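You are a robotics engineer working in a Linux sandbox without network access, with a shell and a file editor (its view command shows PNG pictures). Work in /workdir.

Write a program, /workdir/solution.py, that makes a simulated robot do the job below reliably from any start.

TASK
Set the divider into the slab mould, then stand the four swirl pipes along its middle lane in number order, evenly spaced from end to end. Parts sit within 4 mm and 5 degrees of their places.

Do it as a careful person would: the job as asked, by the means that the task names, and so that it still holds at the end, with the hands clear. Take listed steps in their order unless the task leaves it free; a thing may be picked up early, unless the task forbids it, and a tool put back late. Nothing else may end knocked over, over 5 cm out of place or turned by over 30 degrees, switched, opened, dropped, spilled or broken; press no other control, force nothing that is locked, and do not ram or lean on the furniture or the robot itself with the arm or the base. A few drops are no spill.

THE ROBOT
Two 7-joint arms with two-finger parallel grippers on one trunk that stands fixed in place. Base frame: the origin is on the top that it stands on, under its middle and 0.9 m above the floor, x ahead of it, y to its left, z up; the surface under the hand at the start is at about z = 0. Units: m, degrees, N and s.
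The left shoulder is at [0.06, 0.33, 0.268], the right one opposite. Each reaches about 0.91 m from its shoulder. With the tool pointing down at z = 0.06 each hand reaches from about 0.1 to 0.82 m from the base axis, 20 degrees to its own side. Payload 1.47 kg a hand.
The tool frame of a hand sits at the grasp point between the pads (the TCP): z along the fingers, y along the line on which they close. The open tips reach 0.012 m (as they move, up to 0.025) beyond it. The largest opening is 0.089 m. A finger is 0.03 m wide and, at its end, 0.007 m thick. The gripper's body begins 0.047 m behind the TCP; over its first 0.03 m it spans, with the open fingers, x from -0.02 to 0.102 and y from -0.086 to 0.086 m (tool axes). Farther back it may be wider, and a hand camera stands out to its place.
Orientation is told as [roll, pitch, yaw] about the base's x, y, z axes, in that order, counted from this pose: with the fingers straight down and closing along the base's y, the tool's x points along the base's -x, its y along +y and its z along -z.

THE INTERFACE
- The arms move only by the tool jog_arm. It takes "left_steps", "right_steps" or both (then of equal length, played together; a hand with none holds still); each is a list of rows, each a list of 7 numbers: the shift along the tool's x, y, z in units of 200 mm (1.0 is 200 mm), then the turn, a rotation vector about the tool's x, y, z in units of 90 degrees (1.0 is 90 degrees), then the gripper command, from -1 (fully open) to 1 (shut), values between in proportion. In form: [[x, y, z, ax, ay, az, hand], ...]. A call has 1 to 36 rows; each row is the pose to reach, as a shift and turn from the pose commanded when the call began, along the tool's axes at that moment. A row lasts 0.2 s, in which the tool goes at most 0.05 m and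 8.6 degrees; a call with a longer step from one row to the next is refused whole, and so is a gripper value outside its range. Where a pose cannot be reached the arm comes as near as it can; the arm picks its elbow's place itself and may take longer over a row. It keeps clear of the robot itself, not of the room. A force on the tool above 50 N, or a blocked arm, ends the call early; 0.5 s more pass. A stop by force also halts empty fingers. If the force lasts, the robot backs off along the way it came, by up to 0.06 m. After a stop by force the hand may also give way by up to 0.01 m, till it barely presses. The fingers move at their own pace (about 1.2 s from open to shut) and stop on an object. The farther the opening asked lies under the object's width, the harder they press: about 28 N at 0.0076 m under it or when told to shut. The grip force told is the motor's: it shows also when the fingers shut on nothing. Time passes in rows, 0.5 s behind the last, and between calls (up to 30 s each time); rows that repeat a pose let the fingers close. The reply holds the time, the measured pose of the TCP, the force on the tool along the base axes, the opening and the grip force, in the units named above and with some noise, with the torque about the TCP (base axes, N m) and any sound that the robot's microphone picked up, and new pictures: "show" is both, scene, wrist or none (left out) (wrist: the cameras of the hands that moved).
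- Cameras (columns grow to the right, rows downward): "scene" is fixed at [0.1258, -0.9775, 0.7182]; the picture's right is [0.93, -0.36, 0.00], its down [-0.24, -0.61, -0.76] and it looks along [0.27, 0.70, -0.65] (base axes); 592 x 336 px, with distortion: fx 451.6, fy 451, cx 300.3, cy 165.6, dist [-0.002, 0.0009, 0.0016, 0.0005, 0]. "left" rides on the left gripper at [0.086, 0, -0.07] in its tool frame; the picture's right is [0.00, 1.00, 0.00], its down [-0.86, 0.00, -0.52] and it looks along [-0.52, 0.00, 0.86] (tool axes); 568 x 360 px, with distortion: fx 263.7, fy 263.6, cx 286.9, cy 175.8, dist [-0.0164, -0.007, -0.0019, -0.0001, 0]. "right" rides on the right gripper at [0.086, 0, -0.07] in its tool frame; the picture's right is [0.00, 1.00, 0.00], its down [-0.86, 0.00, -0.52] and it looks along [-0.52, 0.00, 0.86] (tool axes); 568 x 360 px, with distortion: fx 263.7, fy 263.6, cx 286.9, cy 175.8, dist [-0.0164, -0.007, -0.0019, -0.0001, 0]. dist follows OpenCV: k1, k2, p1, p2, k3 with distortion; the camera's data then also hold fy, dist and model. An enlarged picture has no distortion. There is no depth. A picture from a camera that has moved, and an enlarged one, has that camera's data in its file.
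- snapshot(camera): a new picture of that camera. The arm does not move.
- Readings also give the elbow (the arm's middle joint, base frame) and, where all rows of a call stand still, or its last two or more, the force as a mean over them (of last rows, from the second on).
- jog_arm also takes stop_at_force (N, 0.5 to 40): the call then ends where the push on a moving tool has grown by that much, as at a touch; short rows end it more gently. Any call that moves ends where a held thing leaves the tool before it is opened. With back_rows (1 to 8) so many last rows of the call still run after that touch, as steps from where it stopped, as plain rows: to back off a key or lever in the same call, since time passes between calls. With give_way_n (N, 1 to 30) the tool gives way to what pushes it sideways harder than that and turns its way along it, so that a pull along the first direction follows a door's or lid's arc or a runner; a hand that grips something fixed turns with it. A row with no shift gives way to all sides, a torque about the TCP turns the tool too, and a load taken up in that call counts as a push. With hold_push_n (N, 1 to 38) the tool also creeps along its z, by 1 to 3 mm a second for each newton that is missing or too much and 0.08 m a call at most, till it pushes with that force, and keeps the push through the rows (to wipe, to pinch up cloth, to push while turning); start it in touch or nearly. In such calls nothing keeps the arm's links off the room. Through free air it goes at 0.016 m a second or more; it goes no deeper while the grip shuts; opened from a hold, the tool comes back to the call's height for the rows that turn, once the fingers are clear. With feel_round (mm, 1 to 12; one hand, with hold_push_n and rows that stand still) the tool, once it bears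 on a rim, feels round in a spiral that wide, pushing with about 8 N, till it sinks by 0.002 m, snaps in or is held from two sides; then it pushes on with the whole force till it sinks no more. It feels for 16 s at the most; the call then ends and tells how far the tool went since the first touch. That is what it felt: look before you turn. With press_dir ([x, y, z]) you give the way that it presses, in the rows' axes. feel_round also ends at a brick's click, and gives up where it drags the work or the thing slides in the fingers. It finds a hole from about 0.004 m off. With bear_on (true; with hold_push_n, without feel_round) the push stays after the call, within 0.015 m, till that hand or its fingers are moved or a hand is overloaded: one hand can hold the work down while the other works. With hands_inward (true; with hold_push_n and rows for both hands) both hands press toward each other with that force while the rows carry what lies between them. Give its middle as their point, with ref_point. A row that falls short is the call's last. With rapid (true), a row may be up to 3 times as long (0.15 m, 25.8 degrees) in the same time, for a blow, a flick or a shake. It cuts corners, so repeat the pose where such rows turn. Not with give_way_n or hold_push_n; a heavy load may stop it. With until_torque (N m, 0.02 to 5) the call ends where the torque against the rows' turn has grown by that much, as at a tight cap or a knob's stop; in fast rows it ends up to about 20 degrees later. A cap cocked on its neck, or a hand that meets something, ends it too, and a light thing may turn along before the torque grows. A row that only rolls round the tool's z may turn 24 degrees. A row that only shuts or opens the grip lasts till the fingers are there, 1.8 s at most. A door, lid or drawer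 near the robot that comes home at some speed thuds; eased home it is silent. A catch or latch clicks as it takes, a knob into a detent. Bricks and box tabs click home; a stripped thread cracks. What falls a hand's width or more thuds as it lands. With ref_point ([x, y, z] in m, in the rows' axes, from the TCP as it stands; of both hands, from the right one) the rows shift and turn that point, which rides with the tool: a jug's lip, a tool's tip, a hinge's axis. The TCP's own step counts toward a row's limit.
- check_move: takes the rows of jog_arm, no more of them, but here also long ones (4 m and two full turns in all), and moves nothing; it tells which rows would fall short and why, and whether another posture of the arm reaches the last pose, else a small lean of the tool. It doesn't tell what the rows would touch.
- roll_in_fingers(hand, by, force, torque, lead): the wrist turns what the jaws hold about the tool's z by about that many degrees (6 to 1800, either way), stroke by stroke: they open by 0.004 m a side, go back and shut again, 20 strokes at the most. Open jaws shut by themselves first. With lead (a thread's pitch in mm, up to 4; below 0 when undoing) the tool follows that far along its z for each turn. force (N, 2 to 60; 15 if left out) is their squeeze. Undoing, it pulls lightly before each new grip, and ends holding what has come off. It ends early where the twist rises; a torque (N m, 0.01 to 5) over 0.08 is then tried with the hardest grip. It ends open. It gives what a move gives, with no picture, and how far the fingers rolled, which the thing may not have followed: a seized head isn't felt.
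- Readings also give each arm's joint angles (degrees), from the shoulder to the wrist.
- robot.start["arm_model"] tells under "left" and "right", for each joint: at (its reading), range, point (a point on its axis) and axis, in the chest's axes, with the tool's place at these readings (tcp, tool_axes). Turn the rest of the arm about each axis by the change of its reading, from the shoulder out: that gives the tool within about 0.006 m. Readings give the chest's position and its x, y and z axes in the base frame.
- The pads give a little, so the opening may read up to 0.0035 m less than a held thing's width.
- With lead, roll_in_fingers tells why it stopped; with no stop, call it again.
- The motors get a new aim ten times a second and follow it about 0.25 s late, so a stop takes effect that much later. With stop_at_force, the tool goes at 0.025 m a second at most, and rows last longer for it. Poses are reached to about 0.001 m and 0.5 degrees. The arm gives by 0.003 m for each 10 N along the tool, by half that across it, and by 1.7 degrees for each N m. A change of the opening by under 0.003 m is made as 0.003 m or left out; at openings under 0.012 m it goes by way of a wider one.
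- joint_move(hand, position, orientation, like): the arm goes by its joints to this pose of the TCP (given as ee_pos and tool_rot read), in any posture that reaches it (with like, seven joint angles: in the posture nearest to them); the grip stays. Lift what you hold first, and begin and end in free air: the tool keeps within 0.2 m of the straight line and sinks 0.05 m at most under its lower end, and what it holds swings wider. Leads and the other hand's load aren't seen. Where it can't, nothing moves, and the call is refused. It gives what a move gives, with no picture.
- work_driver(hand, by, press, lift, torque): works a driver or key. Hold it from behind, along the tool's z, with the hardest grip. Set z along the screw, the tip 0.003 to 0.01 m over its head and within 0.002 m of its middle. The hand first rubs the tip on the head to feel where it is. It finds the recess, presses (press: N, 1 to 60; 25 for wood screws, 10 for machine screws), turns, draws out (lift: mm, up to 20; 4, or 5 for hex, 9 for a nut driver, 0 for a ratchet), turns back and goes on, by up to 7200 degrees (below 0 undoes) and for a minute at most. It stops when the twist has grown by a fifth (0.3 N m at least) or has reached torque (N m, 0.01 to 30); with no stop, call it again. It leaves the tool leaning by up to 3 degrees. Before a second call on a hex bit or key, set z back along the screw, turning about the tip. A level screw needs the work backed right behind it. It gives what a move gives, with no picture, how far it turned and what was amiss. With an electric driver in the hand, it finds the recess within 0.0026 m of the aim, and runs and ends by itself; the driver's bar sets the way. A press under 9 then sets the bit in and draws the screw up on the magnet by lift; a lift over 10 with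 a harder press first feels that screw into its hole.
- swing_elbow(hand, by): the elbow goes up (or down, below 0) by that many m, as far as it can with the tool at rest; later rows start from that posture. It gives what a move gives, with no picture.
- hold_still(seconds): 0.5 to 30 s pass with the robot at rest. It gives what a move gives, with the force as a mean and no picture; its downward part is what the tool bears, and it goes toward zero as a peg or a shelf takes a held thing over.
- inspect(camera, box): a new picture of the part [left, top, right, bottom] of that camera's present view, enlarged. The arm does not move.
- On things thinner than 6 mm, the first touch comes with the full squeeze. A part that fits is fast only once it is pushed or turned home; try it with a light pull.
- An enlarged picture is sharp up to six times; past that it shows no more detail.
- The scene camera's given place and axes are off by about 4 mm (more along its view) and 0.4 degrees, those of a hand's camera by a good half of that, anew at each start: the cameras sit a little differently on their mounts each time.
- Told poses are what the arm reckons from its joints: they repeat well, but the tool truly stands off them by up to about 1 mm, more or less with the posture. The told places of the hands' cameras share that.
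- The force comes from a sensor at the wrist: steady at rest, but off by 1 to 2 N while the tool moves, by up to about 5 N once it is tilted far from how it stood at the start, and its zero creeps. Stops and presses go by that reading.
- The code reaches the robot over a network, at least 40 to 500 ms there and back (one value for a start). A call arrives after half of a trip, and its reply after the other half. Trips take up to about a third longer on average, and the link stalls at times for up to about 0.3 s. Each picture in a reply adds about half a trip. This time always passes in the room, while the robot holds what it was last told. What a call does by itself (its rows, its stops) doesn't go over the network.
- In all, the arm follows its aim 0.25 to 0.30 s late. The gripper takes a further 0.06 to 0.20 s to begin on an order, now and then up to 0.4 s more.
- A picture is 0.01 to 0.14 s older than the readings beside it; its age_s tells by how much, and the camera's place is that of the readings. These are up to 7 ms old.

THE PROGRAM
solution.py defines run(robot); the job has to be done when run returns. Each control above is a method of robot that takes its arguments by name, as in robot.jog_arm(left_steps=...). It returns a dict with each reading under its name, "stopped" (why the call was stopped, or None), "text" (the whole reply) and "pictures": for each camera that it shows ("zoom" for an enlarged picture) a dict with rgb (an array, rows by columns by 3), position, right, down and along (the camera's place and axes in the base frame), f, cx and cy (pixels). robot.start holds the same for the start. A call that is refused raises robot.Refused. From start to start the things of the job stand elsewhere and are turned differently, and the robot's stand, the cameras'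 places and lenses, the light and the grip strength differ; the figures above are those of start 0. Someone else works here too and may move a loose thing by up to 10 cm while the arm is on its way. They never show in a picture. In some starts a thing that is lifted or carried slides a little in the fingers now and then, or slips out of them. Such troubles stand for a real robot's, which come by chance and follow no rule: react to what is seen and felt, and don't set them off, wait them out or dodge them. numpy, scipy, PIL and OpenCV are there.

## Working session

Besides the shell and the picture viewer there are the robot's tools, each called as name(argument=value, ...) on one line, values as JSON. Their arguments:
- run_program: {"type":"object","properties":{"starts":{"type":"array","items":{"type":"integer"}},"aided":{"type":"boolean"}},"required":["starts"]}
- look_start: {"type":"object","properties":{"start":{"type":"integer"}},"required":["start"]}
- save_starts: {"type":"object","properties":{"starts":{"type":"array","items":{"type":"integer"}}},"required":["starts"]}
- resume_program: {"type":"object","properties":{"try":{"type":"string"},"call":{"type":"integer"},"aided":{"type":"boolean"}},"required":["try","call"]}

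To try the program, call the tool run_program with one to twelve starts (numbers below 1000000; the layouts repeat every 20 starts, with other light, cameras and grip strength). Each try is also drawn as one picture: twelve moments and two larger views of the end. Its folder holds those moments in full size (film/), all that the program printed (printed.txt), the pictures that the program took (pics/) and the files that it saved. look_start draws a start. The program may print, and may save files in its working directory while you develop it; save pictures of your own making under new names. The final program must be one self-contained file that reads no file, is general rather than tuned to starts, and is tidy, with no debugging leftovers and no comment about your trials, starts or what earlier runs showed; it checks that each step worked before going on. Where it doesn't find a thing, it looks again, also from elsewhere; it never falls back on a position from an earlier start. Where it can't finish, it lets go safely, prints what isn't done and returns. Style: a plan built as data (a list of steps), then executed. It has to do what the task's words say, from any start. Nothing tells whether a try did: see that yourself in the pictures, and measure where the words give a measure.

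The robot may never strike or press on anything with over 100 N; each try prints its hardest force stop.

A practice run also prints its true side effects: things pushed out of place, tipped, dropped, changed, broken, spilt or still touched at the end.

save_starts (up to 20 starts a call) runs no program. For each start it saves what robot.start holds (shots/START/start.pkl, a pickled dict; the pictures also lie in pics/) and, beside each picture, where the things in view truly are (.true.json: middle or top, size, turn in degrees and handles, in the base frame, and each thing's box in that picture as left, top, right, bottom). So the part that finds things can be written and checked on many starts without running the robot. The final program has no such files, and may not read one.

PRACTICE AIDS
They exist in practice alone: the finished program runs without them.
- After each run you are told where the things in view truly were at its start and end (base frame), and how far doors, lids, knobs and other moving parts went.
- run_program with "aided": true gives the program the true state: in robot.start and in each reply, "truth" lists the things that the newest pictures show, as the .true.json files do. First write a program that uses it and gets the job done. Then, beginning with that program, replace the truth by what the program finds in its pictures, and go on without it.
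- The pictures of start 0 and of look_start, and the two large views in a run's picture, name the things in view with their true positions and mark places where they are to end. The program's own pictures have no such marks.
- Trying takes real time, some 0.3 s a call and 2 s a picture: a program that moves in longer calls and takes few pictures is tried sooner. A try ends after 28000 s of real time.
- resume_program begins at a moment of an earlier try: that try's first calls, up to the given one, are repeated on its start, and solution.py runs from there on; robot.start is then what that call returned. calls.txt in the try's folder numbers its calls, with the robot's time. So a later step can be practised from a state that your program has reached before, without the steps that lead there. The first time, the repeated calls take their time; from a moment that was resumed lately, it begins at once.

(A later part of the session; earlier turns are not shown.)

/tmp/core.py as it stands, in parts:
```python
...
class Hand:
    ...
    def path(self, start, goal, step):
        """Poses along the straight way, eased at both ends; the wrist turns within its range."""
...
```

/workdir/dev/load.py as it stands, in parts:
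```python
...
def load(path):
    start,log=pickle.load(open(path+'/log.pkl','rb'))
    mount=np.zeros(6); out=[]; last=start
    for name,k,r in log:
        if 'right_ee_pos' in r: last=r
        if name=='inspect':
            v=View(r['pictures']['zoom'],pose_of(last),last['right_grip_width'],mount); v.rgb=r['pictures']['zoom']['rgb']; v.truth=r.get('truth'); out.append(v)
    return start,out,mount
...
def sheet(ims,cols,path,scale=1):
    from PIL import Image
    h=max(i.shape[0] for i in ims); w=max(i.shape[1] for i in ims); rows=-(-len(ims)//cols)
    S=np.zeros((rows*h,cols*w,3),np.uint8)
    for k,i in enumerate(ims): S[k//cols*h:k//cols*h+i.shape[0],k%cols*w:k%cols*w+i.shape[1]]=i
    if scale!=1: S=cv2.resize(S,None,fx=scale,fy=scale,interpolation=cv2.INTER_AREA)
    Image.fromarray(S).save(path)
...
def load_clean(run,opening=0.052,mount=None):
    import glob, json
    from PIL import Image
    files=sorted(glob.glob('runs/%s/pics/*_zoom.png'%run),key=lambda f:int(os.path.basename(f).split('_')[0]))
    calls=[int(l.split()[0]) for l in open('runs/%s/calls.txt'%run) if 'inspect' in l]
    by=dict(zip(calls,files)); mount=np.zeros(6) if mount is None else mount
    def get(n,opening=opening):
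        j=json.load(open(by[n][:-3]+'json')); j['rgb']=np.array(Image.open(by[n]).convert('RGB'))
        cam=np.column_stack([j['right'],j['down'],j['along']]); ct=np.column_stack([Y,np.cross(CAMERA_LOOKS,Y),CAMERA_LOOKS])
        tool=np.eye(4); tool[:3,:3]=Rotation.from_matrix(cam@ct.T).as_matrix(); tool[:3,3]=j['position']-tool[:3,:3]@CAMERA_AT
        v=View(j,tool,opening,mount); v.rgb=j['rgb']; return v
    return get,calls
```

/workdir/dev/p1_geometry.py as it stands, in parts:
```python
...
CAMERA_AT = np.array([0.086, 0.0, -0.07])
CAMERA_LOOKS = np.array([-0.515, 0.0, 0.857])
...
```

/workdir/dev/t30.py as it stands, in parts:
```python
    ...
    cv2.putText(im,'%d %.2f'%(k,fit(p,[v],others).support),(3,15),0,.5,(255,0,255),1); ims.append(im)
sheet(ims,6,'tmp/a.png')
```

View /workdir/runs/030_start235/film.png

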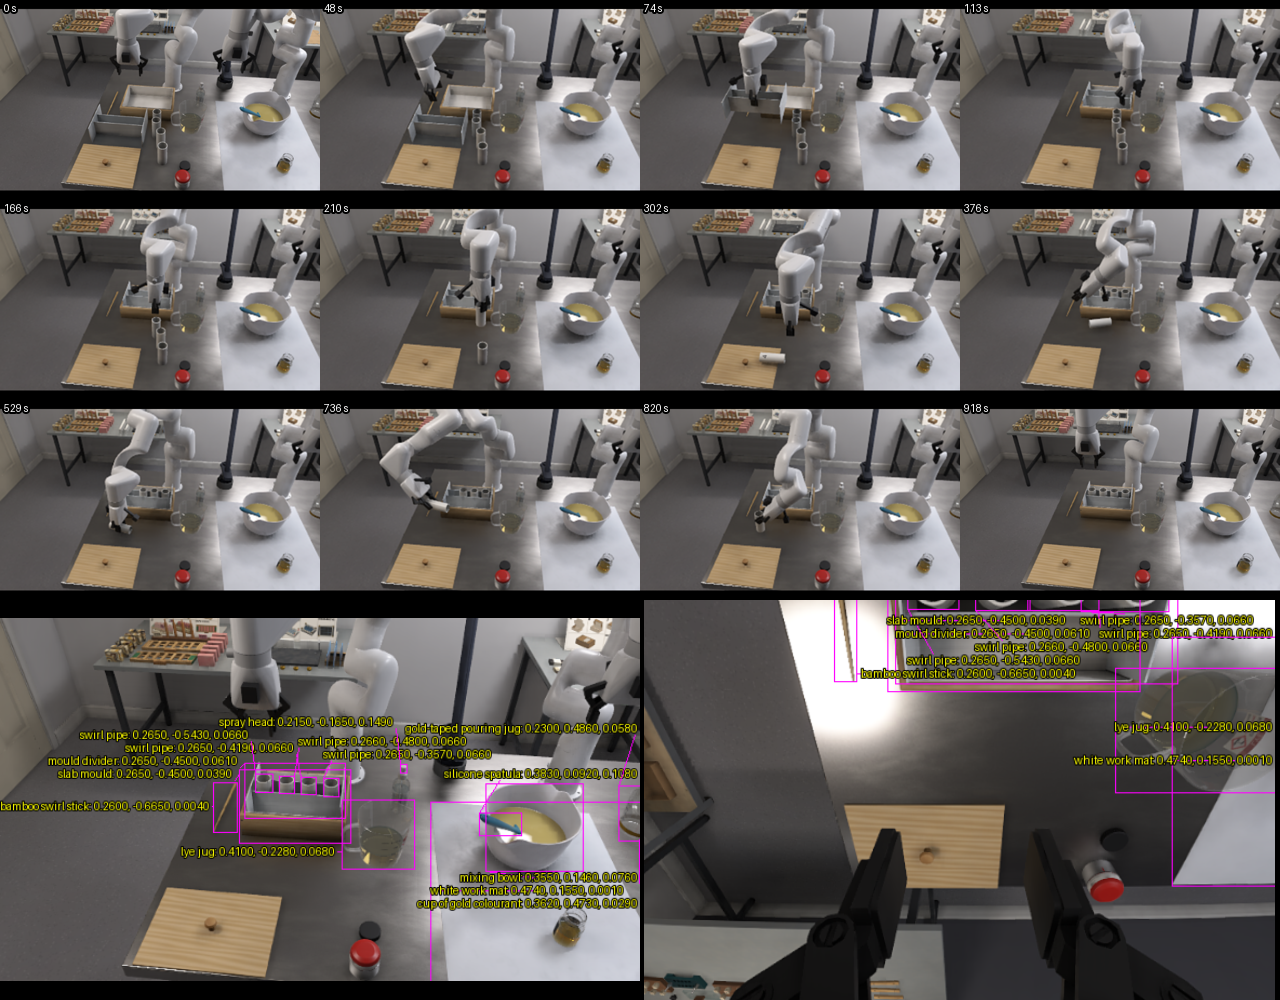

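```bash
cd /workdir && cat > dev/t35.py <<'EOF'
from load import *
import glob, json
from PIL import Image
ims=[]
for run in sorted(glob.glob('runs/%s_start*'%sys.argv[1])):
    files=sorted(glob.glob(run+'/pics/*_zoom.png'),key=lambda f:int(os.path.basename(f).split('_')[0]))
    im=np.array(Image.open(files[-1]).convert('RGB')).copy()
    cv2.putText(im,run[-3:],(5,22),0,0.8,(255,0,255),2); ims.append(im)
sheet(ims,3,'tmp/a.png',0.8)
EOF
python3 dev/t35.py 030; ls runs/030_start235/film
```

```text
00_0s.png
01_48s.png
02_74s.png
03_113s.png
04_166s.png
05_210s.png
06_302s.png
07_376s.png
08_529s.png
09_736s.png
10_820s.png
11_918s.png
```

View /workdir/tmp/a.png

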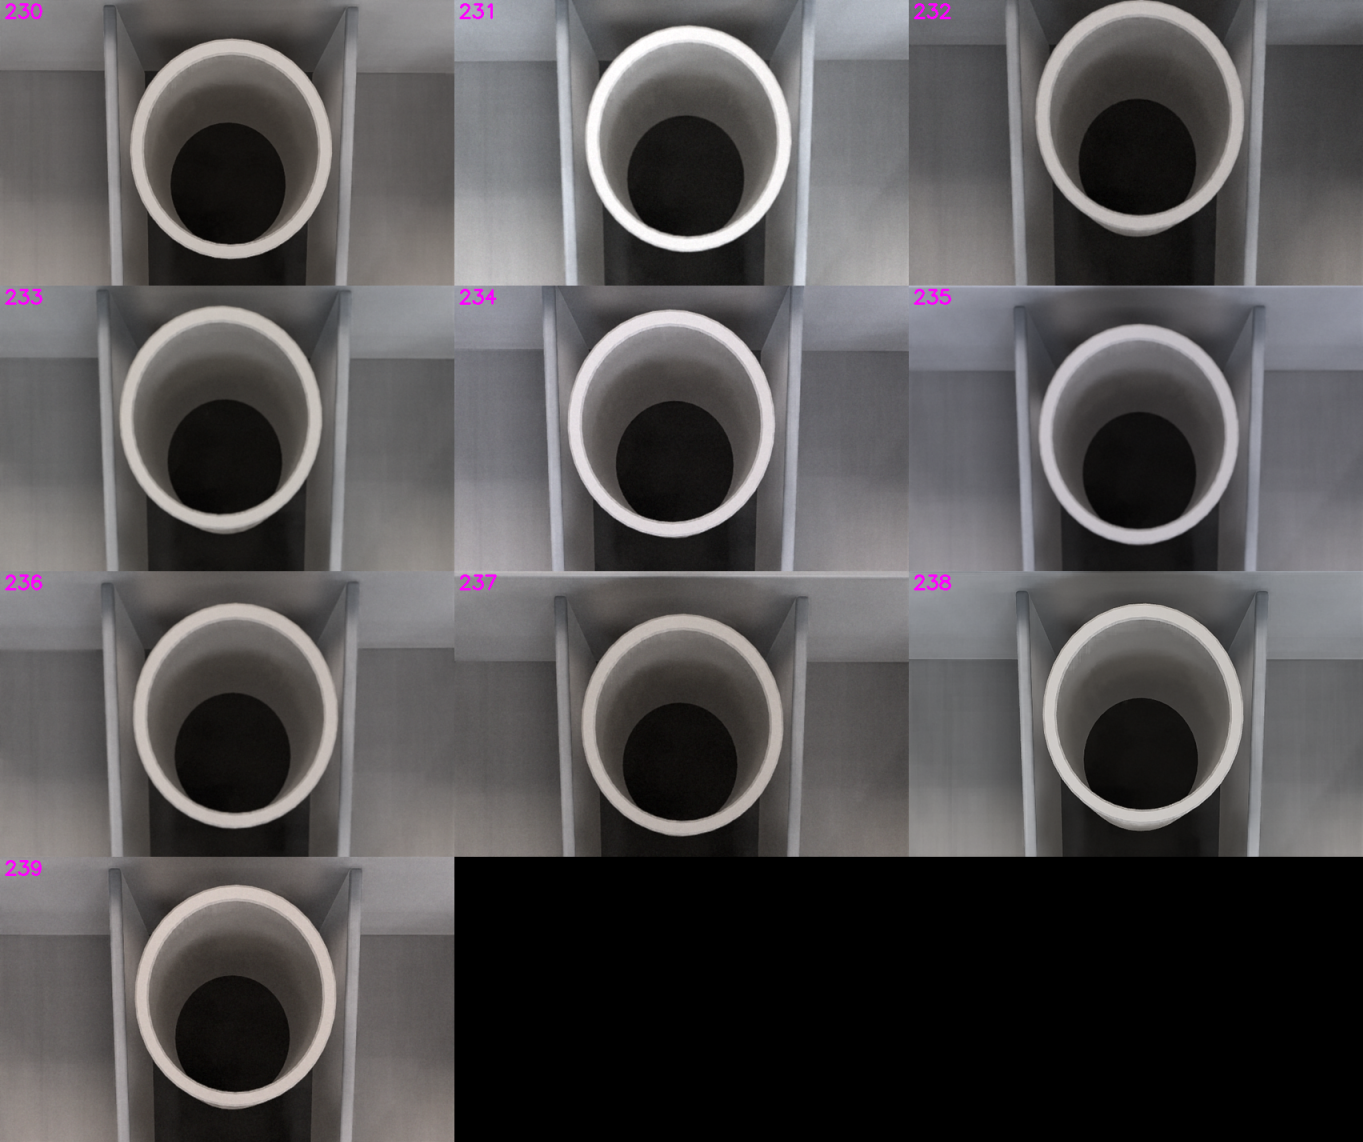

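```bash
cd /workdir && python3 - <<'EOF'
from PIL import Image
import glob
for r in sorted(glob.glob('runs/030_start*')):
    f=sorted(glob.glob(r+'/film/*.png'))[-1]; print(f,Image.open(f).size)
im=Image.open('runs/030_start235/film/11_918s.png'); w,h=im.size
im.crop((int(w*.34),int(h*.36),int(w*.58),int(h*.64))).resize((1100,730),Image.BICUBIC).save('tmp/a.png')
EOF
grep -n "pipe" shots/15/pics/*scene*.true.json | head -8; python3 - <<'EOF'
import json,glob
f=glob.glob('/workdir/shots/15/**/*scene*.true.json',recursive=True); print(f)
d=json.load(open(f[0])); d=d if isinstance(d,list) else d.get('things',d)
for t in d:
    if 'pipe' in str(t): print(t)
EOF
```

```text
runs/030_start230/film/11_303s.png (640, 400)
runs/030_start231/film/11_301s.png (640, 400)
runs/030_start232/film/11_420s.png (640, 400)
runs/030_start233/film/11_302s.png (640, 400)
runs/030_start234/film/11_433s.png (640, 400)
runs/030_start235/film/11_918s.png (640, 400)
runs/030_start236/film/11_370s.png (640, 400)
runs/030_start237/film/11_373s.png (640, 400)
runs/030_start238/film/11_327s.png (640, 400)
runs/030_start239/film/11_314s.png (640, 400)
1:{"time_s": 0.0, "things": [{"name": "mould divider", "centre": [0.472, -0.565, 0.05], "size": [0.251, 0.178, 0.1], "yaw": -90.0, "tilt": 0, "foot_top_z": [0.0, 0.1], "box": [116, 178, 267, 282]}, {"name": "swirl pipe", "centre": [0.42, -0.386, 0.055], "size": [0.042, 0.041, 0.11], "yaw": -88.0, "tilt": 0, "foot_top_z": [0.0, 0.11], "box": [276, 186, 298, 229]}, {"name": "swirl pipe", "centre": [0.48, -0.382, 0.055], "size": [0.042, 0.041, 0.11], "yaw": -90.0, "tilt": 0, "foot_top_z": [0.0, 0.11], "box": [275, 208, 297, 258]}, {"name": "swirl pipe", "centre": [0.548, -0.354, 0.055], "size": [0.042, 0.041, 0.11], "yaw": -56.0, "tilt": 0, "foot_top_z": [0.0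, 0.11], "box": [287, 237, 310, 286]}, {"name": "swirl pipe", "centre": [0.633, -0.338, 0.055], "size": [0.042, 0.041, 0.11], "yaw": 174.0, "tilt": 0, "foot_top_z": [0.0, 0.11], "box": [292, 277, 318, 331]}, {"name": "silicone spatula", "centre": [0.383, 0.092, 0.108], "size": [0.32, 0.056, 0.015], "yaw": 130.0, "tilt": 42, "foot_top_z": [-0.002, 0.218], "box": [495, 180, 535, 198]}, {"name": "spray head", "centre": [0.215, -0.165, 0.149], "handles": [[0.215, -0.165, 0.156]], "moves": "slides", "axis": [0.0, 0.0, -1.0], "now": -0.0, "shut_open": [0.0, 0.007], "box": [387, 117, 395, 127]}, {"name": "slab mould", "centre": [0.265, -0.45, 0.039], "size": [0.281, 0.209, 0.077], "yaw": -90.0, "tilt": 0, "foot_top_z": [0.0, 0.077], "box": [198, 126, 327, 212]}, {"name": "lye jug", "centre": [0.41, -0.228, 0.068], "size": [0.186, 0.132, 0.135], "yaw": 110.0, "tilt": 0, "foot_top_z": [0.0, 0.135], "handles": [[0.44, -0.311, 0.081]], "box": [321, 161, 410, 244]}, {"name": "mixing bowl", "centre": [0.355, 0.146, 0.076], "size": [0.277, 0.221, 0.149], "yaw": -41.0, "tilt": 0, "foot_top_z": [0.002, 0.151], "box": [488, 134, 603, 241]}, {"name": "alcohol spray", "centre": [0.215, -0.165, 0.067], "size": [0.048, 0.048, 0.134], "yaw": -90.0, "tilt": 0, "foot_top_z": [0.0, 0.134], "box": [373, 124, 397, 174]}, {"name": "bamboo swirl stick", "centre": [0.26, -0.665, 0.004], "size": [0.22, 0.007, 0.007], "yaw": -2.0, "tilt": 4, "foot_top_z": [-0.001, 0.008], "box": [168, 142, 197, 204]}, {"name": "white work mat", "centre": [0.475, 0.155, 0.001], "size": [0.453, 0.61, 0.002], "yaw": -91.0, "tilt": 0, "foot_top_z": [0.0, 0.002], "box": [419, 157, 603, 337]}, {"name": "mould lid", "centre": [0.678, -0.585, 0.016], "size": [0.281, 0.209, 0.031], "yaw": -90.0, "tilt": 0, "foot_top_z": [0.0, 0.031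], "handles": [[0.678, -0.585, 0.024]], "box": [85, 279, 252, 337]}, {"name": "fragrance jar", "centre": [0.622, 0.19, 0.046], "size": [0.051, 0.051, 0.088], "yaw": -78.0, "tilt": 0, "foot_top_z": [0.002, 0.09], "box": [585, 303, 603, 337]}, {"name": "jar lid", "centre": [0.65, -0.235, 0.007], "size": [0.048, 0.048, 0.014], "yaw": -90.0, "tilt": 0, "foot_top_z": [0.0, 0.014], "box": [347, 317, 375, 337]}]}
['/workdir/shots/15/pics/000_scene.true.json']
{'name': 'swirl pipe', 'centre': [0.42, -0.386, 0.055], 'size': [0.042, 0.041, 0.11], 'yaw': -88.0, 'tilt': 0, 'foot_top_z': [0.0, 0.11], 'box': [276, 186, 298, 229]}
{'name': 'swirl pipe', 'centre': [0.48, -0.382, 0.055], 'size': [0.042, 0.041, 0.11], 'yaw': -90.0, 'tilt': 0, 'foot_top_z': [0.0, 0.11], 'box': [275, 208, 297, 258]}
{'name': 'swirl pipe', 'centre': [0.548, -0.354, 0.055], 'size': [0.042, 0.041, 0.11], 'yaw': -56.0, 'tilt': 0, 'foot_top_z': [0.0, 0.11], 'box': [287, 237, 310, 286]}
{'name': 'swirl pipe', 'centre': [0.633, -0.338, 0.055], 'size': [0.042, 0.041, 0.11], 'yaw': 174.0, 'tilt': 0, 'foot_top_z': [0.0, 0.11], 'box': [292, 277, 318, 331]}
```

View /workdir/tmp/a.png

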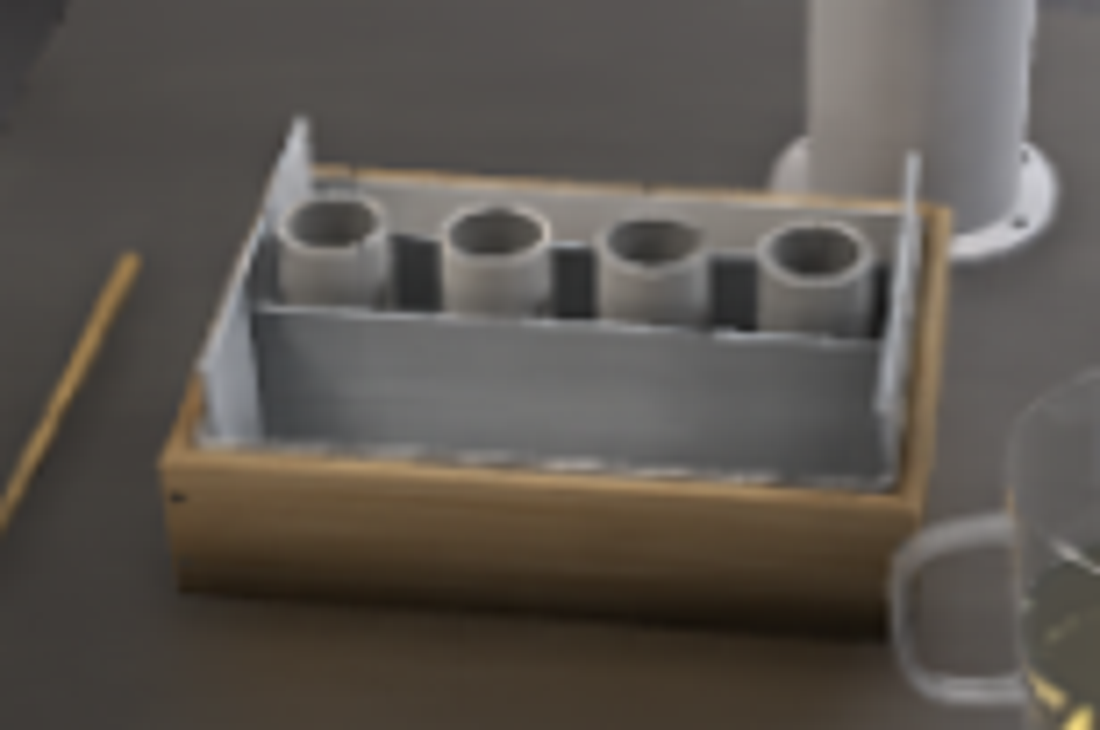

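```bash
cd /workdir && cat > dev/t36.py <<'EOF'
from load import *
import glob, json
from PIL import Image
# for each placing in the lane: the last reading picture of the pipe that was taken for it
ims=[]
for run in sorted(glob.glob('runs/%s_start*'%sys.argv[1])):
    files=sorted(glob.glob(run+'/pics/*_zoom.png'),key=lambda f:int(os.path.basename(f).split('_')[0]))
    reads=[]; last_pick=None; placed={}; prev=None
    ct=np.column_stack([Y,np.cross(CAMERA_LOOKS,Y),CAMERA_LOOKS]); tcps=[]
    for f in files:
        j=json.load(open(f[:-3]+'json')); cam=np.column_stack([j['right'],j['down'],j['along']])
        R=cam@ct.T; tcp=j['position']-R@CAMERA_AT; w,h=Image.open(f).size
        ray=cam@np.array([(w/2-j['cx'])/j['f'],(h/2-j['cy'])/j['f'],1]); hit=j['position']+ray*(0.06-j['position'][2])/ray[2]
        if abs(j['position'][2]-0.28)<0.004 and R[2,2]<-0.995 and j['f']>400: reads.append((hit,f))
        if abs(tcp[2]-0.140)<0.006: 
            c=[r for r in reads if np.hypot(*(r[0]-tcp)[:2])<0.04]
            if c: last_pick=c[-1][1]
        if abs(tcp[2]-0.126)<0.012 and tcp[0]<0.33 and tcp[1]<-0.33 and last_pick and R[2,2]<-0.9:
            placed[round(tcp[1]/0.0305)//1]=(tcp[1],last_pick)
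    rows=[]
    for y,f in sorted(placed.values(),reverse=True):
        if rows and abs(rows[-1][0]-y)<0.02: continue
        rows.append((y,f))
    for y,f in (rows+[(0,None)]*4)[:4]:
        im=np.zeros((180,200,3),np.uint8)
        if f:
            a=np.array(Image.open(f).convert('RGB')); h,w=a.shape[:2]; im=cv2.resize(a[:,w//2-200:w//2+200],(200,180),interpolation=cv2.INTER_AREA)
        cv2.putText(im,'%s y%.3f'%(run[-3:],y),(3,14),0,0.5,(255,0,255),1); ims.append(im)
sheet(ims,8,'tmp/a.png')
EOF
python3 dev/t36.py 030
```

```text
(no output)
```

View /workdir/tmp/a.png

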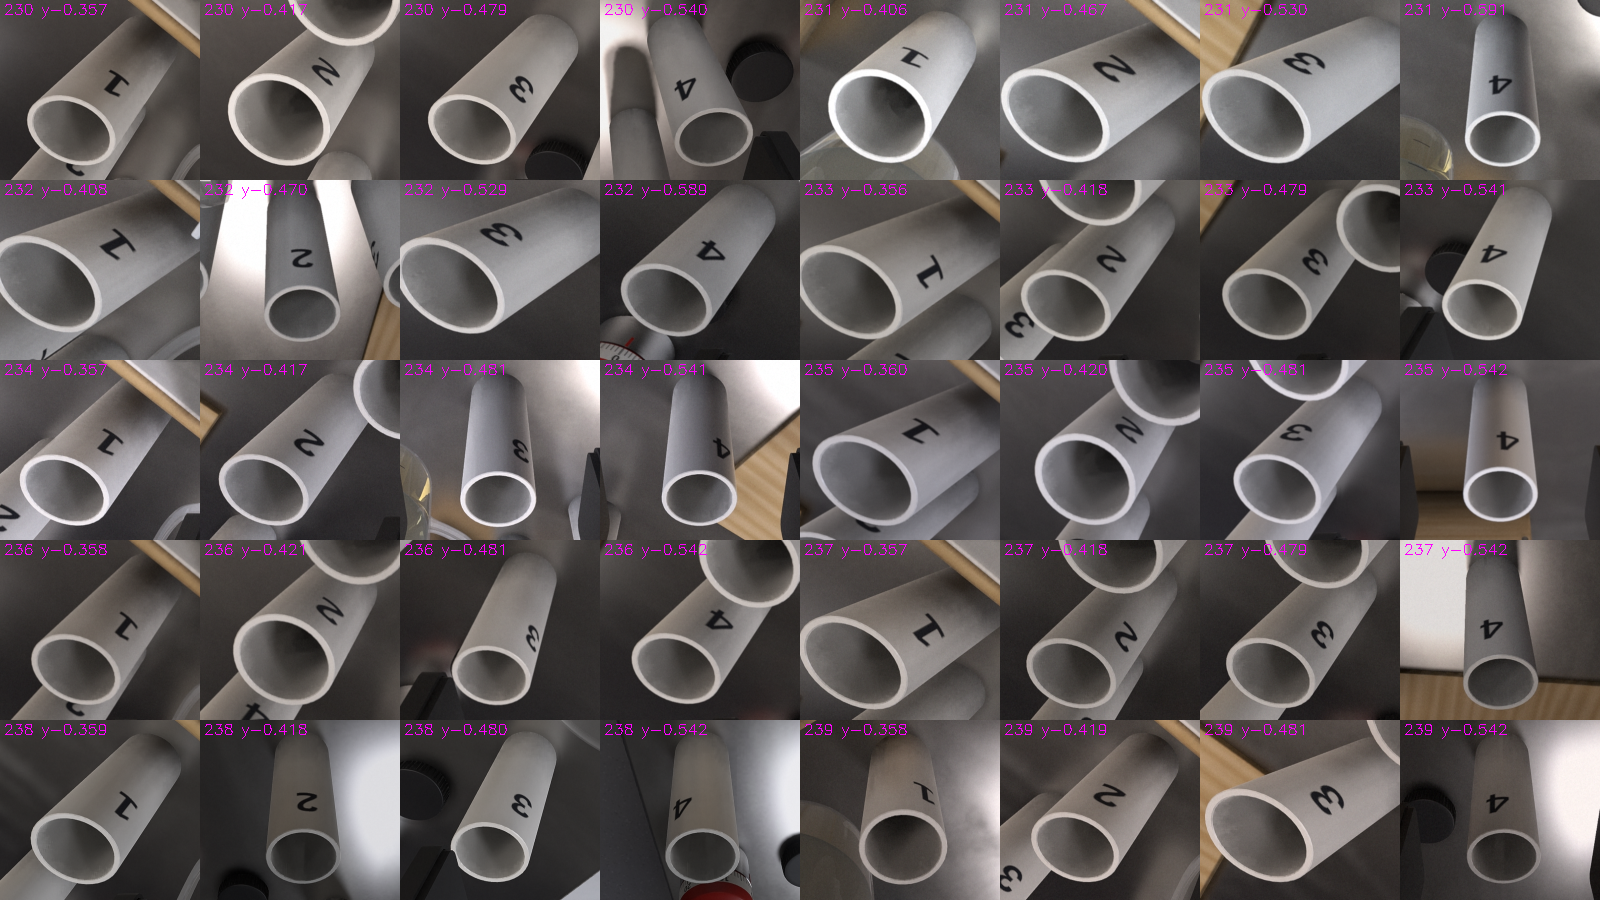

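run_program(starts=[240,241,242,243,244,245,246,247,248,249])

```text
start 240: the program ran to its end; ended at 307 s after 224 calls; force stops 0; side effects: none; picture: runs/031_start240/film.png
truly, at the start (base frame, m): mould divider middle [0.472, -0.565, 0.05], turned -90.0 degrees; swirl pipe middle [0.415, -0.376, 0.055], turned -95.0 degrees; swirl pipe middle [0.48, -0.392, 0.055], turned -102.0 degrees; swirl pipe middle [0.589, -0.328, 0.055], turned -61.0 degrees; swirl pipe middle [0.675, -0.355, 0.055], turned 36.0 degrees; spray head middle [0.215, -0.165, 0.149], slid to -0.0 (shut 0.0, open 0.007); silicone spatula middle [0.383, 0.092, 0.108], turned 130.0 degrees; alcohol spray middle [0.215, -0.165, 0.067], turned -90.0 degrees; slab mould middle [0.265, -0.45, 0.039], turned -90.0 degrees; mixing bowl middle [0.355, 0.146, 0.076], turned -41.0 degrees; lye jug middle [0.41, -0.228, 0.068], turned 110.0 degrees; bamboo swirl stick middle [0.26, -0.665, 0.004], turned -2.0 degrees; white work mat middle [0.475, 0.155, 0.001], turned -91.0 degrees
truly, at the end (base frame, m): mould divider middle [0.265, -0.449, 0.061], turned -90.0 degrees; swirl pipe middle [0.266, -0.358, 0.066], turned -91.0 degrees; swirl pipe middle [0.265, -0.42, 0.066], turned -91.0 degrees; swirl pipe middle [0.265, -0.48, 0.066], turned -91.0 degrees; swirl pipe middle [0.266, -0.542, 0.066], turned -91.0 degrees; silicone spatula middle [0.383, 0.092, 0.108], turned 130.0 degrees; slab mould middle [0.265, -0.45, 0.039], turned -90.0 degrees; mixing bowl middle [0.355, 0.146, 0.076], turned -41.0 degrees; bamboo swirl stick middle [0.26, -0.665, 0.004], turned -2.0 degrees; lye jug middle [0.41, -0.228, 0.068], turned 110.0 degrees; spray head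 middle [0.215, -0.165, 0.149], slid to -0.0 (shut 0.0, open 0.007); white work mat middle [0.475, 0.155, 0.001], turned -91.0 degrees; cup of gold colourant middle [0.362, 0.473, 0.029], turned -90.0 degrees
truly, parts that move: spray head slides from 0 (shut) to 7 (open) mm: -0 at the start, -0 to -0 on the way, -0 at the end; dial turns from 0 (shut) to 355 (open) degrees: 0 at the start, 0 to 0 on the way, 0 at the end
Done.

start 241: the program ran to its end; ended at 335 s after 239 calls; force stops 0; side effects: none; picture: runs/031_start241/film.png
truly, at the start (base frame, m): mould divider middle [0.522, -0.565, 0.05], turned -90.0 degrees; swirl pipe middle [0.471, -0.38, 0.055], turned -96.0 degrees; swirl pipe middle [0.534, -0.389, 0.055], turned -100.0 degrees; swirl pipe middle [0.597, -0.302, 0.055], turned -87.0 degrees; swirl pipe middle [0.666, -0.304, 0.055], turned 74.0 degrees; spray head middle [0.265, -0.165, 0.149], slid to -0.0 (shut 0.0, open 0.007); slab mould middle [0.315, -0.45, 0.039], turned -90.0 degrees; silicone spatula middle [0.433, 0.092, 0.108], turned 130.0 degrees; alcohol spray middle [0.265, -0.165, 0.067], turned -90.0 degrees; lye jug middle [0.46, -0.228, 0.068], turned 110.0 degrees; mixing bowl middle [0.405, 0.146, 0.076], turned -41.0 degrees; bamboo swirl stick middle [0.31, -0.665, 0.004], turned -2.0 degrees; mould lid middle [0.728, -0.585, 0.016], turned -90.0 degrees
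truly, at the end (base frame, m): mould divider middle [0.316, -0.451, 0.061], turned -90.0 degrees; swirl pipe middle [0.316, -0.358, 0.066], turned -90.0 degrees; swirl pipe middle [0.316, -0.42, 0.066], turned -91.0 degrees; swirl pipe middle [0.315, -0.481, 0.066], turned -91.0 degrees; swirl pipe middle [0.316, -0.543, 0.066], turned -91.0 degrees; silicone spatula middle [0.433, 0.092, 0.108], turned 130.0 degrees; slab mould middle [0.315, -0.45, 0.039], turned -90.0 degrees; mixing bowl middle [0.405, 0.146, 0.076], turned -41.0 degrees; lye jug middle [0.46, -0.228, 0.068], turned 110.0 degrees; spray head middle [0.265, -0.165, 0.149], slid to -0.0 (shut 0.0, open 0.007); bamboo swirl stick middle [0.31, -0.665, 0.004], turned -2.0 degrees; cup of gold colourant middle [0.412, 0.473, 0.029], turned -90.0 degrees; white work mat middle [0.525, 0.155, 0.001], turned -91.0 degrees
truly, parts that move: spray head slides from 0 (shut) to 7 (open) mm: -0 at the start, -0 to -0 on the way, -0 at the end; dial turns from 0 (shut) to 355 (open) degrees: 0 at the start, 0 to 0 on the way, 0 at the end
stand pipe 3 in the middle lane: it slipped out of the fingers
Done.

start 242: the program ran to its end; ended at 548 s after 344 calls; force stops 0; side effects: none; picture: runs/031_start242/film.png
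truly, at the start (base frame, m): mould divider middle [0.472, -0.565, 0.05], turned -90.0 degrees; swirl pipe middle [0.419, -0.369, 0.055], turned -111.0 degrees; swirl pipe middle [0.487, -0.362, 0.055], turned -93.0 degrees; swirl pipe middle [0.55, -0.246, 0.055], turned -114.0 degrees; swirl pipe middle [0.619, -0.388, 0.055], turned -81.0 degrees; silicone spatula middle [0.383, 0.092, 0.108], turned 130.0 degrees; lye jug middle [0.41, -0.228, 0.068], turned 110.0 degrees; mixing bowl middle [0.355, 0.146, 0.076], turned -41.0 degrees; spray head middle [0.215, -0.165, 0.149], slid to -0.0 (shut 0.0, open 0.007); white work mat middle [0.474, 0.155, 0.001], turned -90.0 degrees; slab mould middle [0.265, -0.45, 0.039], turned -90.0 degrees; fragrance jar middle [0.622, 0.19, 0.046], turned -78.0 degrees; alcohol spray middle [0.215, -0.165, 0.067], turned -90.0 degrees; jar lid middle [0.65, -0.235, 0.007], turned -90.0 degrees; dial middle [0.735, -0.245, 0.048], turned to 0.0 degrees (shut 0.0, open 355.0); bamboo swirl stick middle [0.26, -0.665, 0.004], turned -2.0 degrees
truly, at the end (base frame, m): mould divider middle [0.266, -0.451, 0.061], turned -90.0 degrees; swirl pipe middle [0.267, -0.359, 0.066], turned -90.0 degrees; swirl pipe middle [0.266, -0.419, 0.066], turned -90.0 degrees; swirl pipe middle [0.266, -0.482, 0.066], turned -65.0 degrees; swirl pipe middle [0.266, -0.543, 0.066], turned 38.0 degrees; silicone spatula middle [0.383, 0.092, 0.108], turned 130.0 degrees; slab mould middle [0.265, -0.45, 0.039], turned -90.0 degrees; mixing bowl middle [0.355, 0.146, 0.076], turned -41.0 degrees; lye jug middle [0.41, -0.228, 0.068], turned 110.0 degrees; spray head middle [0.215, -0.165, 0.149], slid to -0.0 (shut 0.0, open 0.007); white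 work mat middle [0.474, 0.155, 0.001], turned -90.0 degrees; bamboo swirl stick middle [0.26, -0.665, 0.004], turned -2.0 degrees; alcohol spray middle [0.215, -0.165, 0.067], turned -90.0 degrees
truly, parts that move: spray head slides from 0 (shut) to 7 (open) mm: -0 at the start, -0 to -0 on the way, -0 at the end; dial turns from 0 (shut) to 355 (open) degrees: 0 at the start, 0 to 0 on the way, 0 at the end
set the divider into the mould: it slipped out of the fingers
stand pipe 3 in the middle lane: it slipped out of the fingers
stand pipe 4 in the middle lane: it slipped out of the fingers
stand pipe 4 in the middle lane: it stands beside its place
Done.

start 243: the program ran to its end; ended at 364 s after 220 calls; force stops 0; side effects: none; picture: runs/031_start243/film.png
truly, at the start (base frame, m): mould divider middle [0.472, -0.615, 0.05], turned -90.0 degrees; swirl pipe middle [0.415, -0.422, 0.055], turned -69.0 degrees; swirl pipe middle [0.51, -0.443, 0.055], turned -89.0 degrees; swirl pipe middle [0.553, -0.362, 0.055], turned -165.0 degrees; swirl pipe middle [0.576, -0.287, 0.055], turned -20.0 degrees; silicone spatula middle [0.383, 0.042, 0.108], turned 130.0 degrees; mixing bowl middle [0.355, 0.096, 0.076], turned -41.0 degrees; white work mat middle [0.475, 0.105, 0.001], turned -91.0 degrees; fragrance jar middle [0.622, 0.14, 0.046], turned -78.0 degrees; lye jug middle [0.41, -0.278, 0.068], turned 110.0 degrees; slab mould middle [0.265, -0.5, 0.039], turned -90.0 degrees; spray head middle [0.215, -0.215, 0.149], slid to -0.0 (shut 0.0, open 0.007); alcohol spray middle [0.215, -0.215, 0.067], turned -90.0 degrees; mould lid middle [0.678, -0.635, 0.016], turned -90.0 degrees; jar lid middle [0.65, -0.285,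 0.007], turned -90.0 degrees
truly, at the end (base frame, m): mould divider middle [0.265, -0.501, 0.061], turned -90.0 degrees; swirl pipe middle [0.265, -0.409, 0.066], turned -91.0 degrees; swirl pipe middle [0.265, -0.47, 0.066], turned -91.0 degrees; swirl pipe middle [0.265, -0.531, 0.066], turned -91.0 degrees; swirl pipe middle [0.265, -0.593, 0.066], turned -91.0 degrees; silicone spatula middle [0.383, 0.042, 0.108], turned 130.0 degrees; lye jug middle [0.41, -0.278, 0.068], turned 110.0 degrees; mixing bowl middle [0.355, 0.096, 0.076], turned -41.0 degrees; slab mould middle [0.265, -0.5, 0.039], turned -90.0 degrees; cup of gold colourant middle [0.362, 0.423, 0.029], turned -90.0 degrees; spray head middle [0.215, -0.215, 0.149], slid to -0.0 (shut 0.0, open 0.007); white work mat middle [0.475, 0.105, 0.001], turned -91.0 degrees
truly, parts that move: spray head slides from 0 (shut) to 7 (open) mm: -0 at the start, -0 to -0 on the way, -0 at the end; dial turns from 0 (shut) to 355 (open) degrees: 0 at the start, 0 to 0 on the way, 0 at the end
Done.

start 244: the program ran to its end; ended at 341 s after 225 calls; force stops 0; side effects: none; picture: runs/031_start244/film.png
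truly, at the start (base frame, m): mould divider middle [0.472, -0.565, 0.05], turned -90.0 degrees; swirl pipe middle [0.41, -0.397, 0.055], turned -74.0 degrees; swirl pipe middle [0.505, -0.382, 0.055], turned -102.0 degrees; swirl pipe middle [0.561, -0.293, 0.055], turned 72.0 degrees; swirl pipe middle [0.692, -0.396, 0.055], turned 138.0 degrees; silicone spatula middle [0.383, 0.092, 0.108], turned 130.0 degrees; spray head middle [0.215, -0.165, 0.149], slid to -0.0 (shut 0.0, open 0.007); slab mould middle [0.265, -0.45, 0.039], turned -90.0 degrees; lye jug middle [0.41, -0.228, 0.068], turned 110.0 degrees; mixing bowl middle [0.355, 0.146, 0.076], turned -41.0 degrees; alcohol spray middle [0.215, -0.165, 0.067], turned -90.0 degrees; bamboo swirl stick middle [0.26, -0.665, 0.004], turned -2.0 degrees; white work mat middle [0.474, 0.155, 0.001], turned -90.0 degrees; mould lid middle [0.678, -0.585, 0.016], turned -90.0 degrees; fragrance jar middle [0.622, 0.19, 0.046], turned -78.0 degrees; jar lid middle [0.65, -0.235, 0.007], turned -90.0 degrees
truly, at the end (base frame, m): mould divider middle [0.266, -0.45, 0.061], turned -90.0 degrees; swirl pipe middle [0.266, -0.358, 0.066], turned -92.0 degrees; swirl pipe middle [0.266, -0.419, 0.066], turned -91.0 degrees; swirl pipe middle [0.266, -0.48, 0.066], turned -92.0 degrees; swirl pipe middle [0.265, -0.542, 0.066], turned -90.0 degrees; silicone spatula middle [0.383, 0.092, 0.108], turned 130.0 degrees; mixing bowl middle [0.355, 0.146, 0.076], turned -41.0 degrees; slab mould middle [0.265, -0.45, 0.039], turned -90.0 degrees; lye jug middle [0.41, -0.228, 0.068], turned 110.0 degrees; bamboo swirl stick middle [0.26, -0.665, 0.004], turned -2.0 degrees; white work mat middle [0.474, 0.155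, 0.001], turned -90.0 degrees; gold-taped pouring jug middle [0.23, 0.486, 0.058], turned -12.0 degrees; spray head middle [0.215, -0.165, 0.149], slid to -0.0 (shut 0.0, open 0.007)
truly, parts that move: spray head slides from 0 (shut) to 7 (open) mm: -0 at the start, -0 to -0 on the way, -0 at the end; dial turns from 0 (shut) to 355 (open) degrees: 0 at the start, 0 to 0 on the way, 0 at the end
Done.

start 245: the program ran to its end; ended at 378 s after 223 calls; force stops 0; side effects: none; picture: runs/031_start245/film.png
truly, at the start (base frame, m): mould divider middle [0.472, -0.565, 0.05], turned -90.0 degrees; swirl pipe middle [0.414, -0.391, 0.055], turned -83.0 degrees; swirl pipe middle [0.538, -0.384, 0.055], turned -89.0 degrees; swirl pipe middle [0.558, -0.294, 0.055], turned 83.0 degrees; swirl pipe middle [0.709, -0.376, 0.055], turned 3.0 degrees; slab mould middle [0.265, -0.45, 0.039], turned -90.0 degrees; spray head middle [0.215, -0.165, 0.149], slid to -0.0 (shut 0.0, open 0.007); silicone spatula middle [0.383, 0.092, 0.108], turned 130.0 degrees; lye jug middle [0.41, -0.228, 0.068], turned 110.0 degrees; alcohol spray middle [0.215, -0.165, 0.067], turned -90.0 degrees; mixing bowl middle [0.355, 0.146, 0.076], turned -41.0 degrees; bamboo swirl stick middle [0.26, -0.665, 0.004], turned -2.0 degrees; white work mat middle [0.474, 0.155, 0.001], turned -90.0 degrees
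truly, at the end (base frame, m): mould divider middle [0.265, -0.449, 0.061], turned -90.0 degrees; swirl pipe middle [0.266, -0.358, 0.066], turned -91.0 degrees; swirl pipe middle [0.266, -0.419, 0.066], turned -91.0 degrees; swirl pipe middle [0.266, -0.48, 0.066], turned -92.0 degrees; swirl pipe middle [0.265, -0.54, 0.066], turned -91.0 degrees; silicone spatula middle [0.383, 0.092, 0.108], turned 130.0 degrees; slab mould middle [0.265, -0.45, 0.039], turned -90.0 degrees; mixing bowl middle [0.355, 0.146, 0.076], turned -41.0 degrees; spray head middle [0.215, -0.165, 0.149], slid to -0.0 (shut 0.0, open 0.007); lye jug middle [0.41, -0.228, 0.068], turned 110.0 degrees; alcohol spray middle [0.215, -0.165, 0.067], turned -90.0 degrees; bamboo swirl stick middle [0.26, -0.665, 0.004], turned -2.0 degrees; white work mat middle [0.474, 0.155, 0.001], turned -90.0 degrees; cup of gold colourant middle [0.362, 0.473, 0.029], turned -90.0 degrees; gold-taped pouring jug middle [0.23, 0.486, 0.058], turned -12.0 degrees
truly, parts that move: spray head slides from 0 (shut) to 7 (open) mm: -0 at the start, -0 to -0 on the way, -0 at the end; dial turns from 0 (shut) to 355 (open) degrees: 0 at the start, 0 to 0 on the way, 0 at the end
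Done.

start 246: the program ran to its end; ended at 314 s after 220 calls; force stops 0; side effects: none; picture: runs/031_start246/film.png
truly, at the start (base frame, m): mould divider middle [0.522, -0.565, 0.05], turned -90.0 degrees; swirl pipe middle [0.468, -0.382, 0.055], turned -105.0 degrees; swirl pipe middle [0.537, -0.362, 0.055], turned -93.0 degrees; swirl pipe middle [0.612, -0.298, 0.055], turned -97.0 degrees; swirl pipe middle [0.704, -0.38, 0.055], turned 129.0 degrees; silicone spatula middle [0.433, 0.092, 0.108], turned 130.0 degrees; lye jug middle [0.46, -0.228, 0.068], turned 110.0 degrees; alcohol spray middle [0.265, -0.165, 0.067], turned -90.0 degrees; mixing bowl middle [0.405, 0.146, 0.076], turned -41.0 degrees; slab mould middle [0.315, -0.45, 0.039], turned -90.0 degrees; white work mat middle [0.524, 0.155, 0.001], turned -90.0 degrees; jar lid middle [0.7, -0.235, 0.007], turned -90.0 degrees; bamboo swirl stick middle [0.31, -0.665, 0.004], turned -2.0 degrees; fragrance jar middle [0.672, 0.19, 0.046], turned -78.0 degrees; dial middle [0.785, -0.245, 0.048], turned to 0.0 degrees (shut 0.0, open 355.0); kitchen timer middle [0.785, -0.245, 0.017], turned -80.0 degrees
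truly, at the end (base frame, m): mould divider middle [0.316, -0.449, 0.061], turned -90.0 degrees; swirl pipe middle [0.316, -0.358, 0.066], turned -90.0 degrees; swirl pipe middle [0.316, -0.418, 0.066], turned -91.0 degrees; swirl pipe middle [0.316, -0.48, 0.066], turned -91.0 degrees; swirl pipe middle [0.315, -0.542, 0.066], turned -90.0 degrees; slab mould middle [0.315, -0.45, 0.039], turned -90.0 degrees; silicone spatula middle [0.433, 0.092, 0.108], turned 130.0 degrees; mixing bowl middle [0.405, 0.146, 0.076], turned -41.0 degrees; bamboo swirl stick middle [0.31, -0.665, 0.004], turned -2.0 degrees; spray head middle [0.265, -0.165, 0.149], slid to -0.0 (shut 0.0, open 0.007); lye jug middle [0.46, -0.228, 0.068], turned 110.0 degrees; white work mat middle [0.524, 0.155, 0.001], turned -90.0 degrees
truly, parts that move: dial turns from 0 (shut) to 355 (open) degrees: 0 at the start, 0 to 0 on the way, 0 at the end; spray head slides from 0 (shut) to 7 (open) mm: -0 at the start, -0 to -0 on the way, -0 at the end
Done.

start 247: the program ran to its end; ended at 424 s after 237 calls; force stops 0; side effects: none; picture: runs/031_start247/film.png
truly, at the start (base frame, m): mould divider middle [0.472, -0.565, 0.05], turned -90.0 degrees; swirl pipe middle [0.424, -0.382, 0.055], turned -92.0 degrees; swirl pipe middle [0.498, -0.401, 0.055], turned -84.0 degrees; swirl pipe middle [0.559, -0.242, 0.055], turned -61.0 degrees; swirl pipe middle [0.711, -0.373, 0.055], turned -153.0 degrees; silicone spatula middle [0.383, 0.092, 0.108], turned 130.0 degrees; lye jug middle [0.41, -0.228, 0.068], turned 110.0 degrees; spray head middle [0.215, -0.165, 0.149], slid to -0.0 (shut 0.0, open 0.007); slab mould middle [0.265, -0.45, 0.039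], turned -90.0 degrees; mixing bowl middle [0.355, 0.146, 0.076], turned -41.0 degrees; alcohol spray middle [0.215, -0.165, 0.067], turned -90.0 degrees; white work mat middle [0.475, 0.155, 0.001], turned -91.0 degrees; jar lid middle [0.65, -0.235, 0.007], turned -90.0 degrees; bamboo swirl stick middle [0.26, -0.665, 0.004], turned -2.0 degrees; fragrance jar middle [0.622, 0.19, 0.046], turned -78.0 degrees; dial middle [0.735, -0.245, 0.048], turned to 0.0 degrees (shut 0.0, open 355.0)
truly, at the end (base frame, m): mould divider middle [0.266, -0.45, 0.061], turned -90.0 degrees; swirl pipe middle [0.267, -0.359, 0.066], turned -91.0 degrees; swirl pipe middle [0.266, -0.419, 0.066], turned -91.0 degrees; swirl pipe middle [0.266, -0.481, 0.066], turned -91.0 degrees; swirl pipe middle [0.265, -0.543, 0.066], turned -91.0 degrees; silicone spatula middle [0.383, 0.092, 0.108], turned 130.0 degrees; mixing bowl middle [0.355, 0.146, 0.076], turned -41.0 degrees; slab mould middle [0.265, -0.45, 0.039], turned -90.0 degrees; lye jug middle [0.41, -0.228, 0.068], turned 110.0 degrees; bamboo swirl stick middle [0.26, -0.665, 0.004], turned -2.0 degrees; white work mat middle [0.475, 0.155, 0.001], turned -91.0 degrees; spray head middle [0.215, -0.165, 0.149], slid to -0.0 (shut 0.0, open 0.007)
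truly, parts that move: spray head slides from 0 (shut) to 7 (open) mm: -0 at the start, -0 to -0 on the way, -0 at the end; dial turns from 0 (shut) to 355 (open) degrees: 0 at the start, 0 to 0 on the way, 0 at the end
find the mould and the divider: a closer look does not show the mould
find the mould and the divider: a closer look does not show the mould
Done.

start 248: the program ran to its end; ended at 272 s after 214 calls; force stops 0; side effects: none; picture: runs/031_start248/film.png
truly, at the start (base frame, m): mould divider middle [0.472, -0.565, 0.05], turned -90.0 degrees; swirl pipe middle [0.42, -0.355, 0.055], turned -97.0 degrees; swirl pipe middle [0.487, -0.398, 0.055], turned -87.0 degrees; swirl pipe middle [0.547, -0.294, 0.055], turned -55.0 degrees; swirl pipe middle [0.663, -0.361, 0.055], turned 25.0 degrees; silicone spatula middle [0.383, 0.092, 0.108], turned 130.0 degrees; mixing bowl middle [0.355, 0.146, 0.076], turned -41.0 degrees; slab mould middle [0.265, -0.45, 0.039], turned -90.0 degrees; lye jug middle [0.41, -0.228, 0.068], turned 110.0 degrees; spray head middle [0.215, -0.165, 0.149], slid to -0.0 (shut 0.0, open 0.007); white work mat middle [0.475, 0.155, 0.001], turned -91.0 degrees; bamboo swirl stick middle [0.26, -0.665, 0.004], turned -2.0 degrees; fragrance jar middle [0.622, 0.19, 0.046], turned -78.0 degrees; alcohol spray middle [0.215, -0.165, 0.067], turned -90.0 degrees; jar lid middle [0.65, -0.235, 0.007], turned -90.0 degrees; mould lid middle [0.678, -0.585, 0.016], turned -90.0 degrees
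truly, at the end (base frame, m): mould divider middle [0.265, -0.45, 0.061], turned -90.0 degrees; swirl pipe middle [0.265, -0.359, 0.066], turned -90.0 degrees; swirl pipe middle [0.266, -0.42, 0.066], turned -91.0 degrees; swirl pipe middle [0.266, -0.48, 0.066], turned -91.0 degrees; swirl pipe middle [0.265, -0.542, 0.066], turned -91.0 degrees; silicone spatula middle [0.383, 0.092, 0.108], turned 130.0 degrees; mixing bowl middle [0.355, 0.146, 0.076], turned -41.0 degrees; slab mould middle [0.265, -0.45, 0.039], turned -90.0 degrees; bamboo swirl stick middle [0.26, -0.665, 0.004], turned -2.0 degrees; white work mat middle [0.475, 0.155, 0.001], turned -91.0 degrees; lye jug middle [0.41, -0.228, 0.068], turned 110.0 degrees; spray head middle [0.215, -0.165, 0.149], slid to -0.0 (shut 0.0, open 0.007)
truly, parts that move: spray head slides from 0 (shut) to 7 (open) mm: -0 at the start, -0 to -0 on the way, -0 at the end; dial turns from 0 (shut) to 355 (open) degrees: 0 at the start, 0 to 0 on the way, 0 at the end
Done.

start 249: the program ran to its end; ended at 356 s after 237 calls; force stops 0; side effects: none; picture: runs/031_start249/film.png
truly, at the start (base frame, m): mould divider middle [0.472, -0.565, 0.05], turned -90.0 degrees; swirl pipe middle [0.419, -0.349, 0.055], turned -96.0 degrees; swirl pipe middle [0.486, -0.394, 0.055], turned -93.0 degrees; swirl pipe middle [0.555, -0.336, 0.055], turned -67.0 degrees; swirl pipe middle [0.653, -0.362, 0.055], turned 52.0 degrees; silicone spatula middle [0.383, 0.092, 0.108], turned 130.0 degrees; lye jug middle [0.41, -0.228, 0.068], turned 110.0 degrees; slab mould middle [0.265, -0.45, 0.039], turned -90.0 degrees; alcohol spray middle [0.215, -0.165, 0.067], turned -90.0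 degrees; mixing bowl middle [0.355, 0.146, 0.076], turned -41.0 degrees; jar lid middle [0.65, -0.235, 0.007], turned -90.0 degrees; white work mat middle [0.474, 0.155, 0.001], turned -90.0 degrees; bamboo swirl stick middle [0.26, -0.665, 0.004], turned -2.0 degrees; dial middle [0.735, -0.245, 0.048], turned to 0.0 degrees (shut 0.0, open 355.0); fragrance jar middle [0.622, 0.19, 0.046], turned -78.0 degrees; kitchen timer middle [0.735, -0.245, 0.017], turned -80.0 degrees
truly, at the end (base frame, m): mould divider middle [0.265, -0.449, 0.061], turned -90.0 degrees; swirl pipe middle [0.265, -0.358, 0.066], turned -90.0 degrees; swirl pipe middle [0.265, -0.419, 0.066], turned -90.0 degrees; swirl pipe middle [0.265, -0.48, 0.066], turned -91.0 degrees; swirl pipe middle [0.265, -0.542, 0.066], turned -90.0 degrees; silicone spatula middle [0.383, 0.092, 0.108], turned 130.0 degrees; slab mould middle [0.265, -0.45, 0.039], turned -90.0 degrees; mixing bowl middle [0.355, 0.146, 0.076], turned -41.0 degrees; bamboo swirl stick middle [0.26, -0.665, 0.004], turned -2.0 degrees; lye jug middle [0.41, -0.228, 0.068], turned 110.0 degrees; white work mat middle [0.474, 0.155, 0.001], turned -90.0 degrees
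truly, parts that move: dial turns from 0 (shut) to 355 (open) degrees: 0 at the start, 0 to 0 on the way, 0 at the end; spray head slides from 0 (shut) to 7 (open) mm: -0 at the start, -0 to -0 on the way, -0 at the end
set the divider into the mould: it slipped out of the fingers
Done.
```

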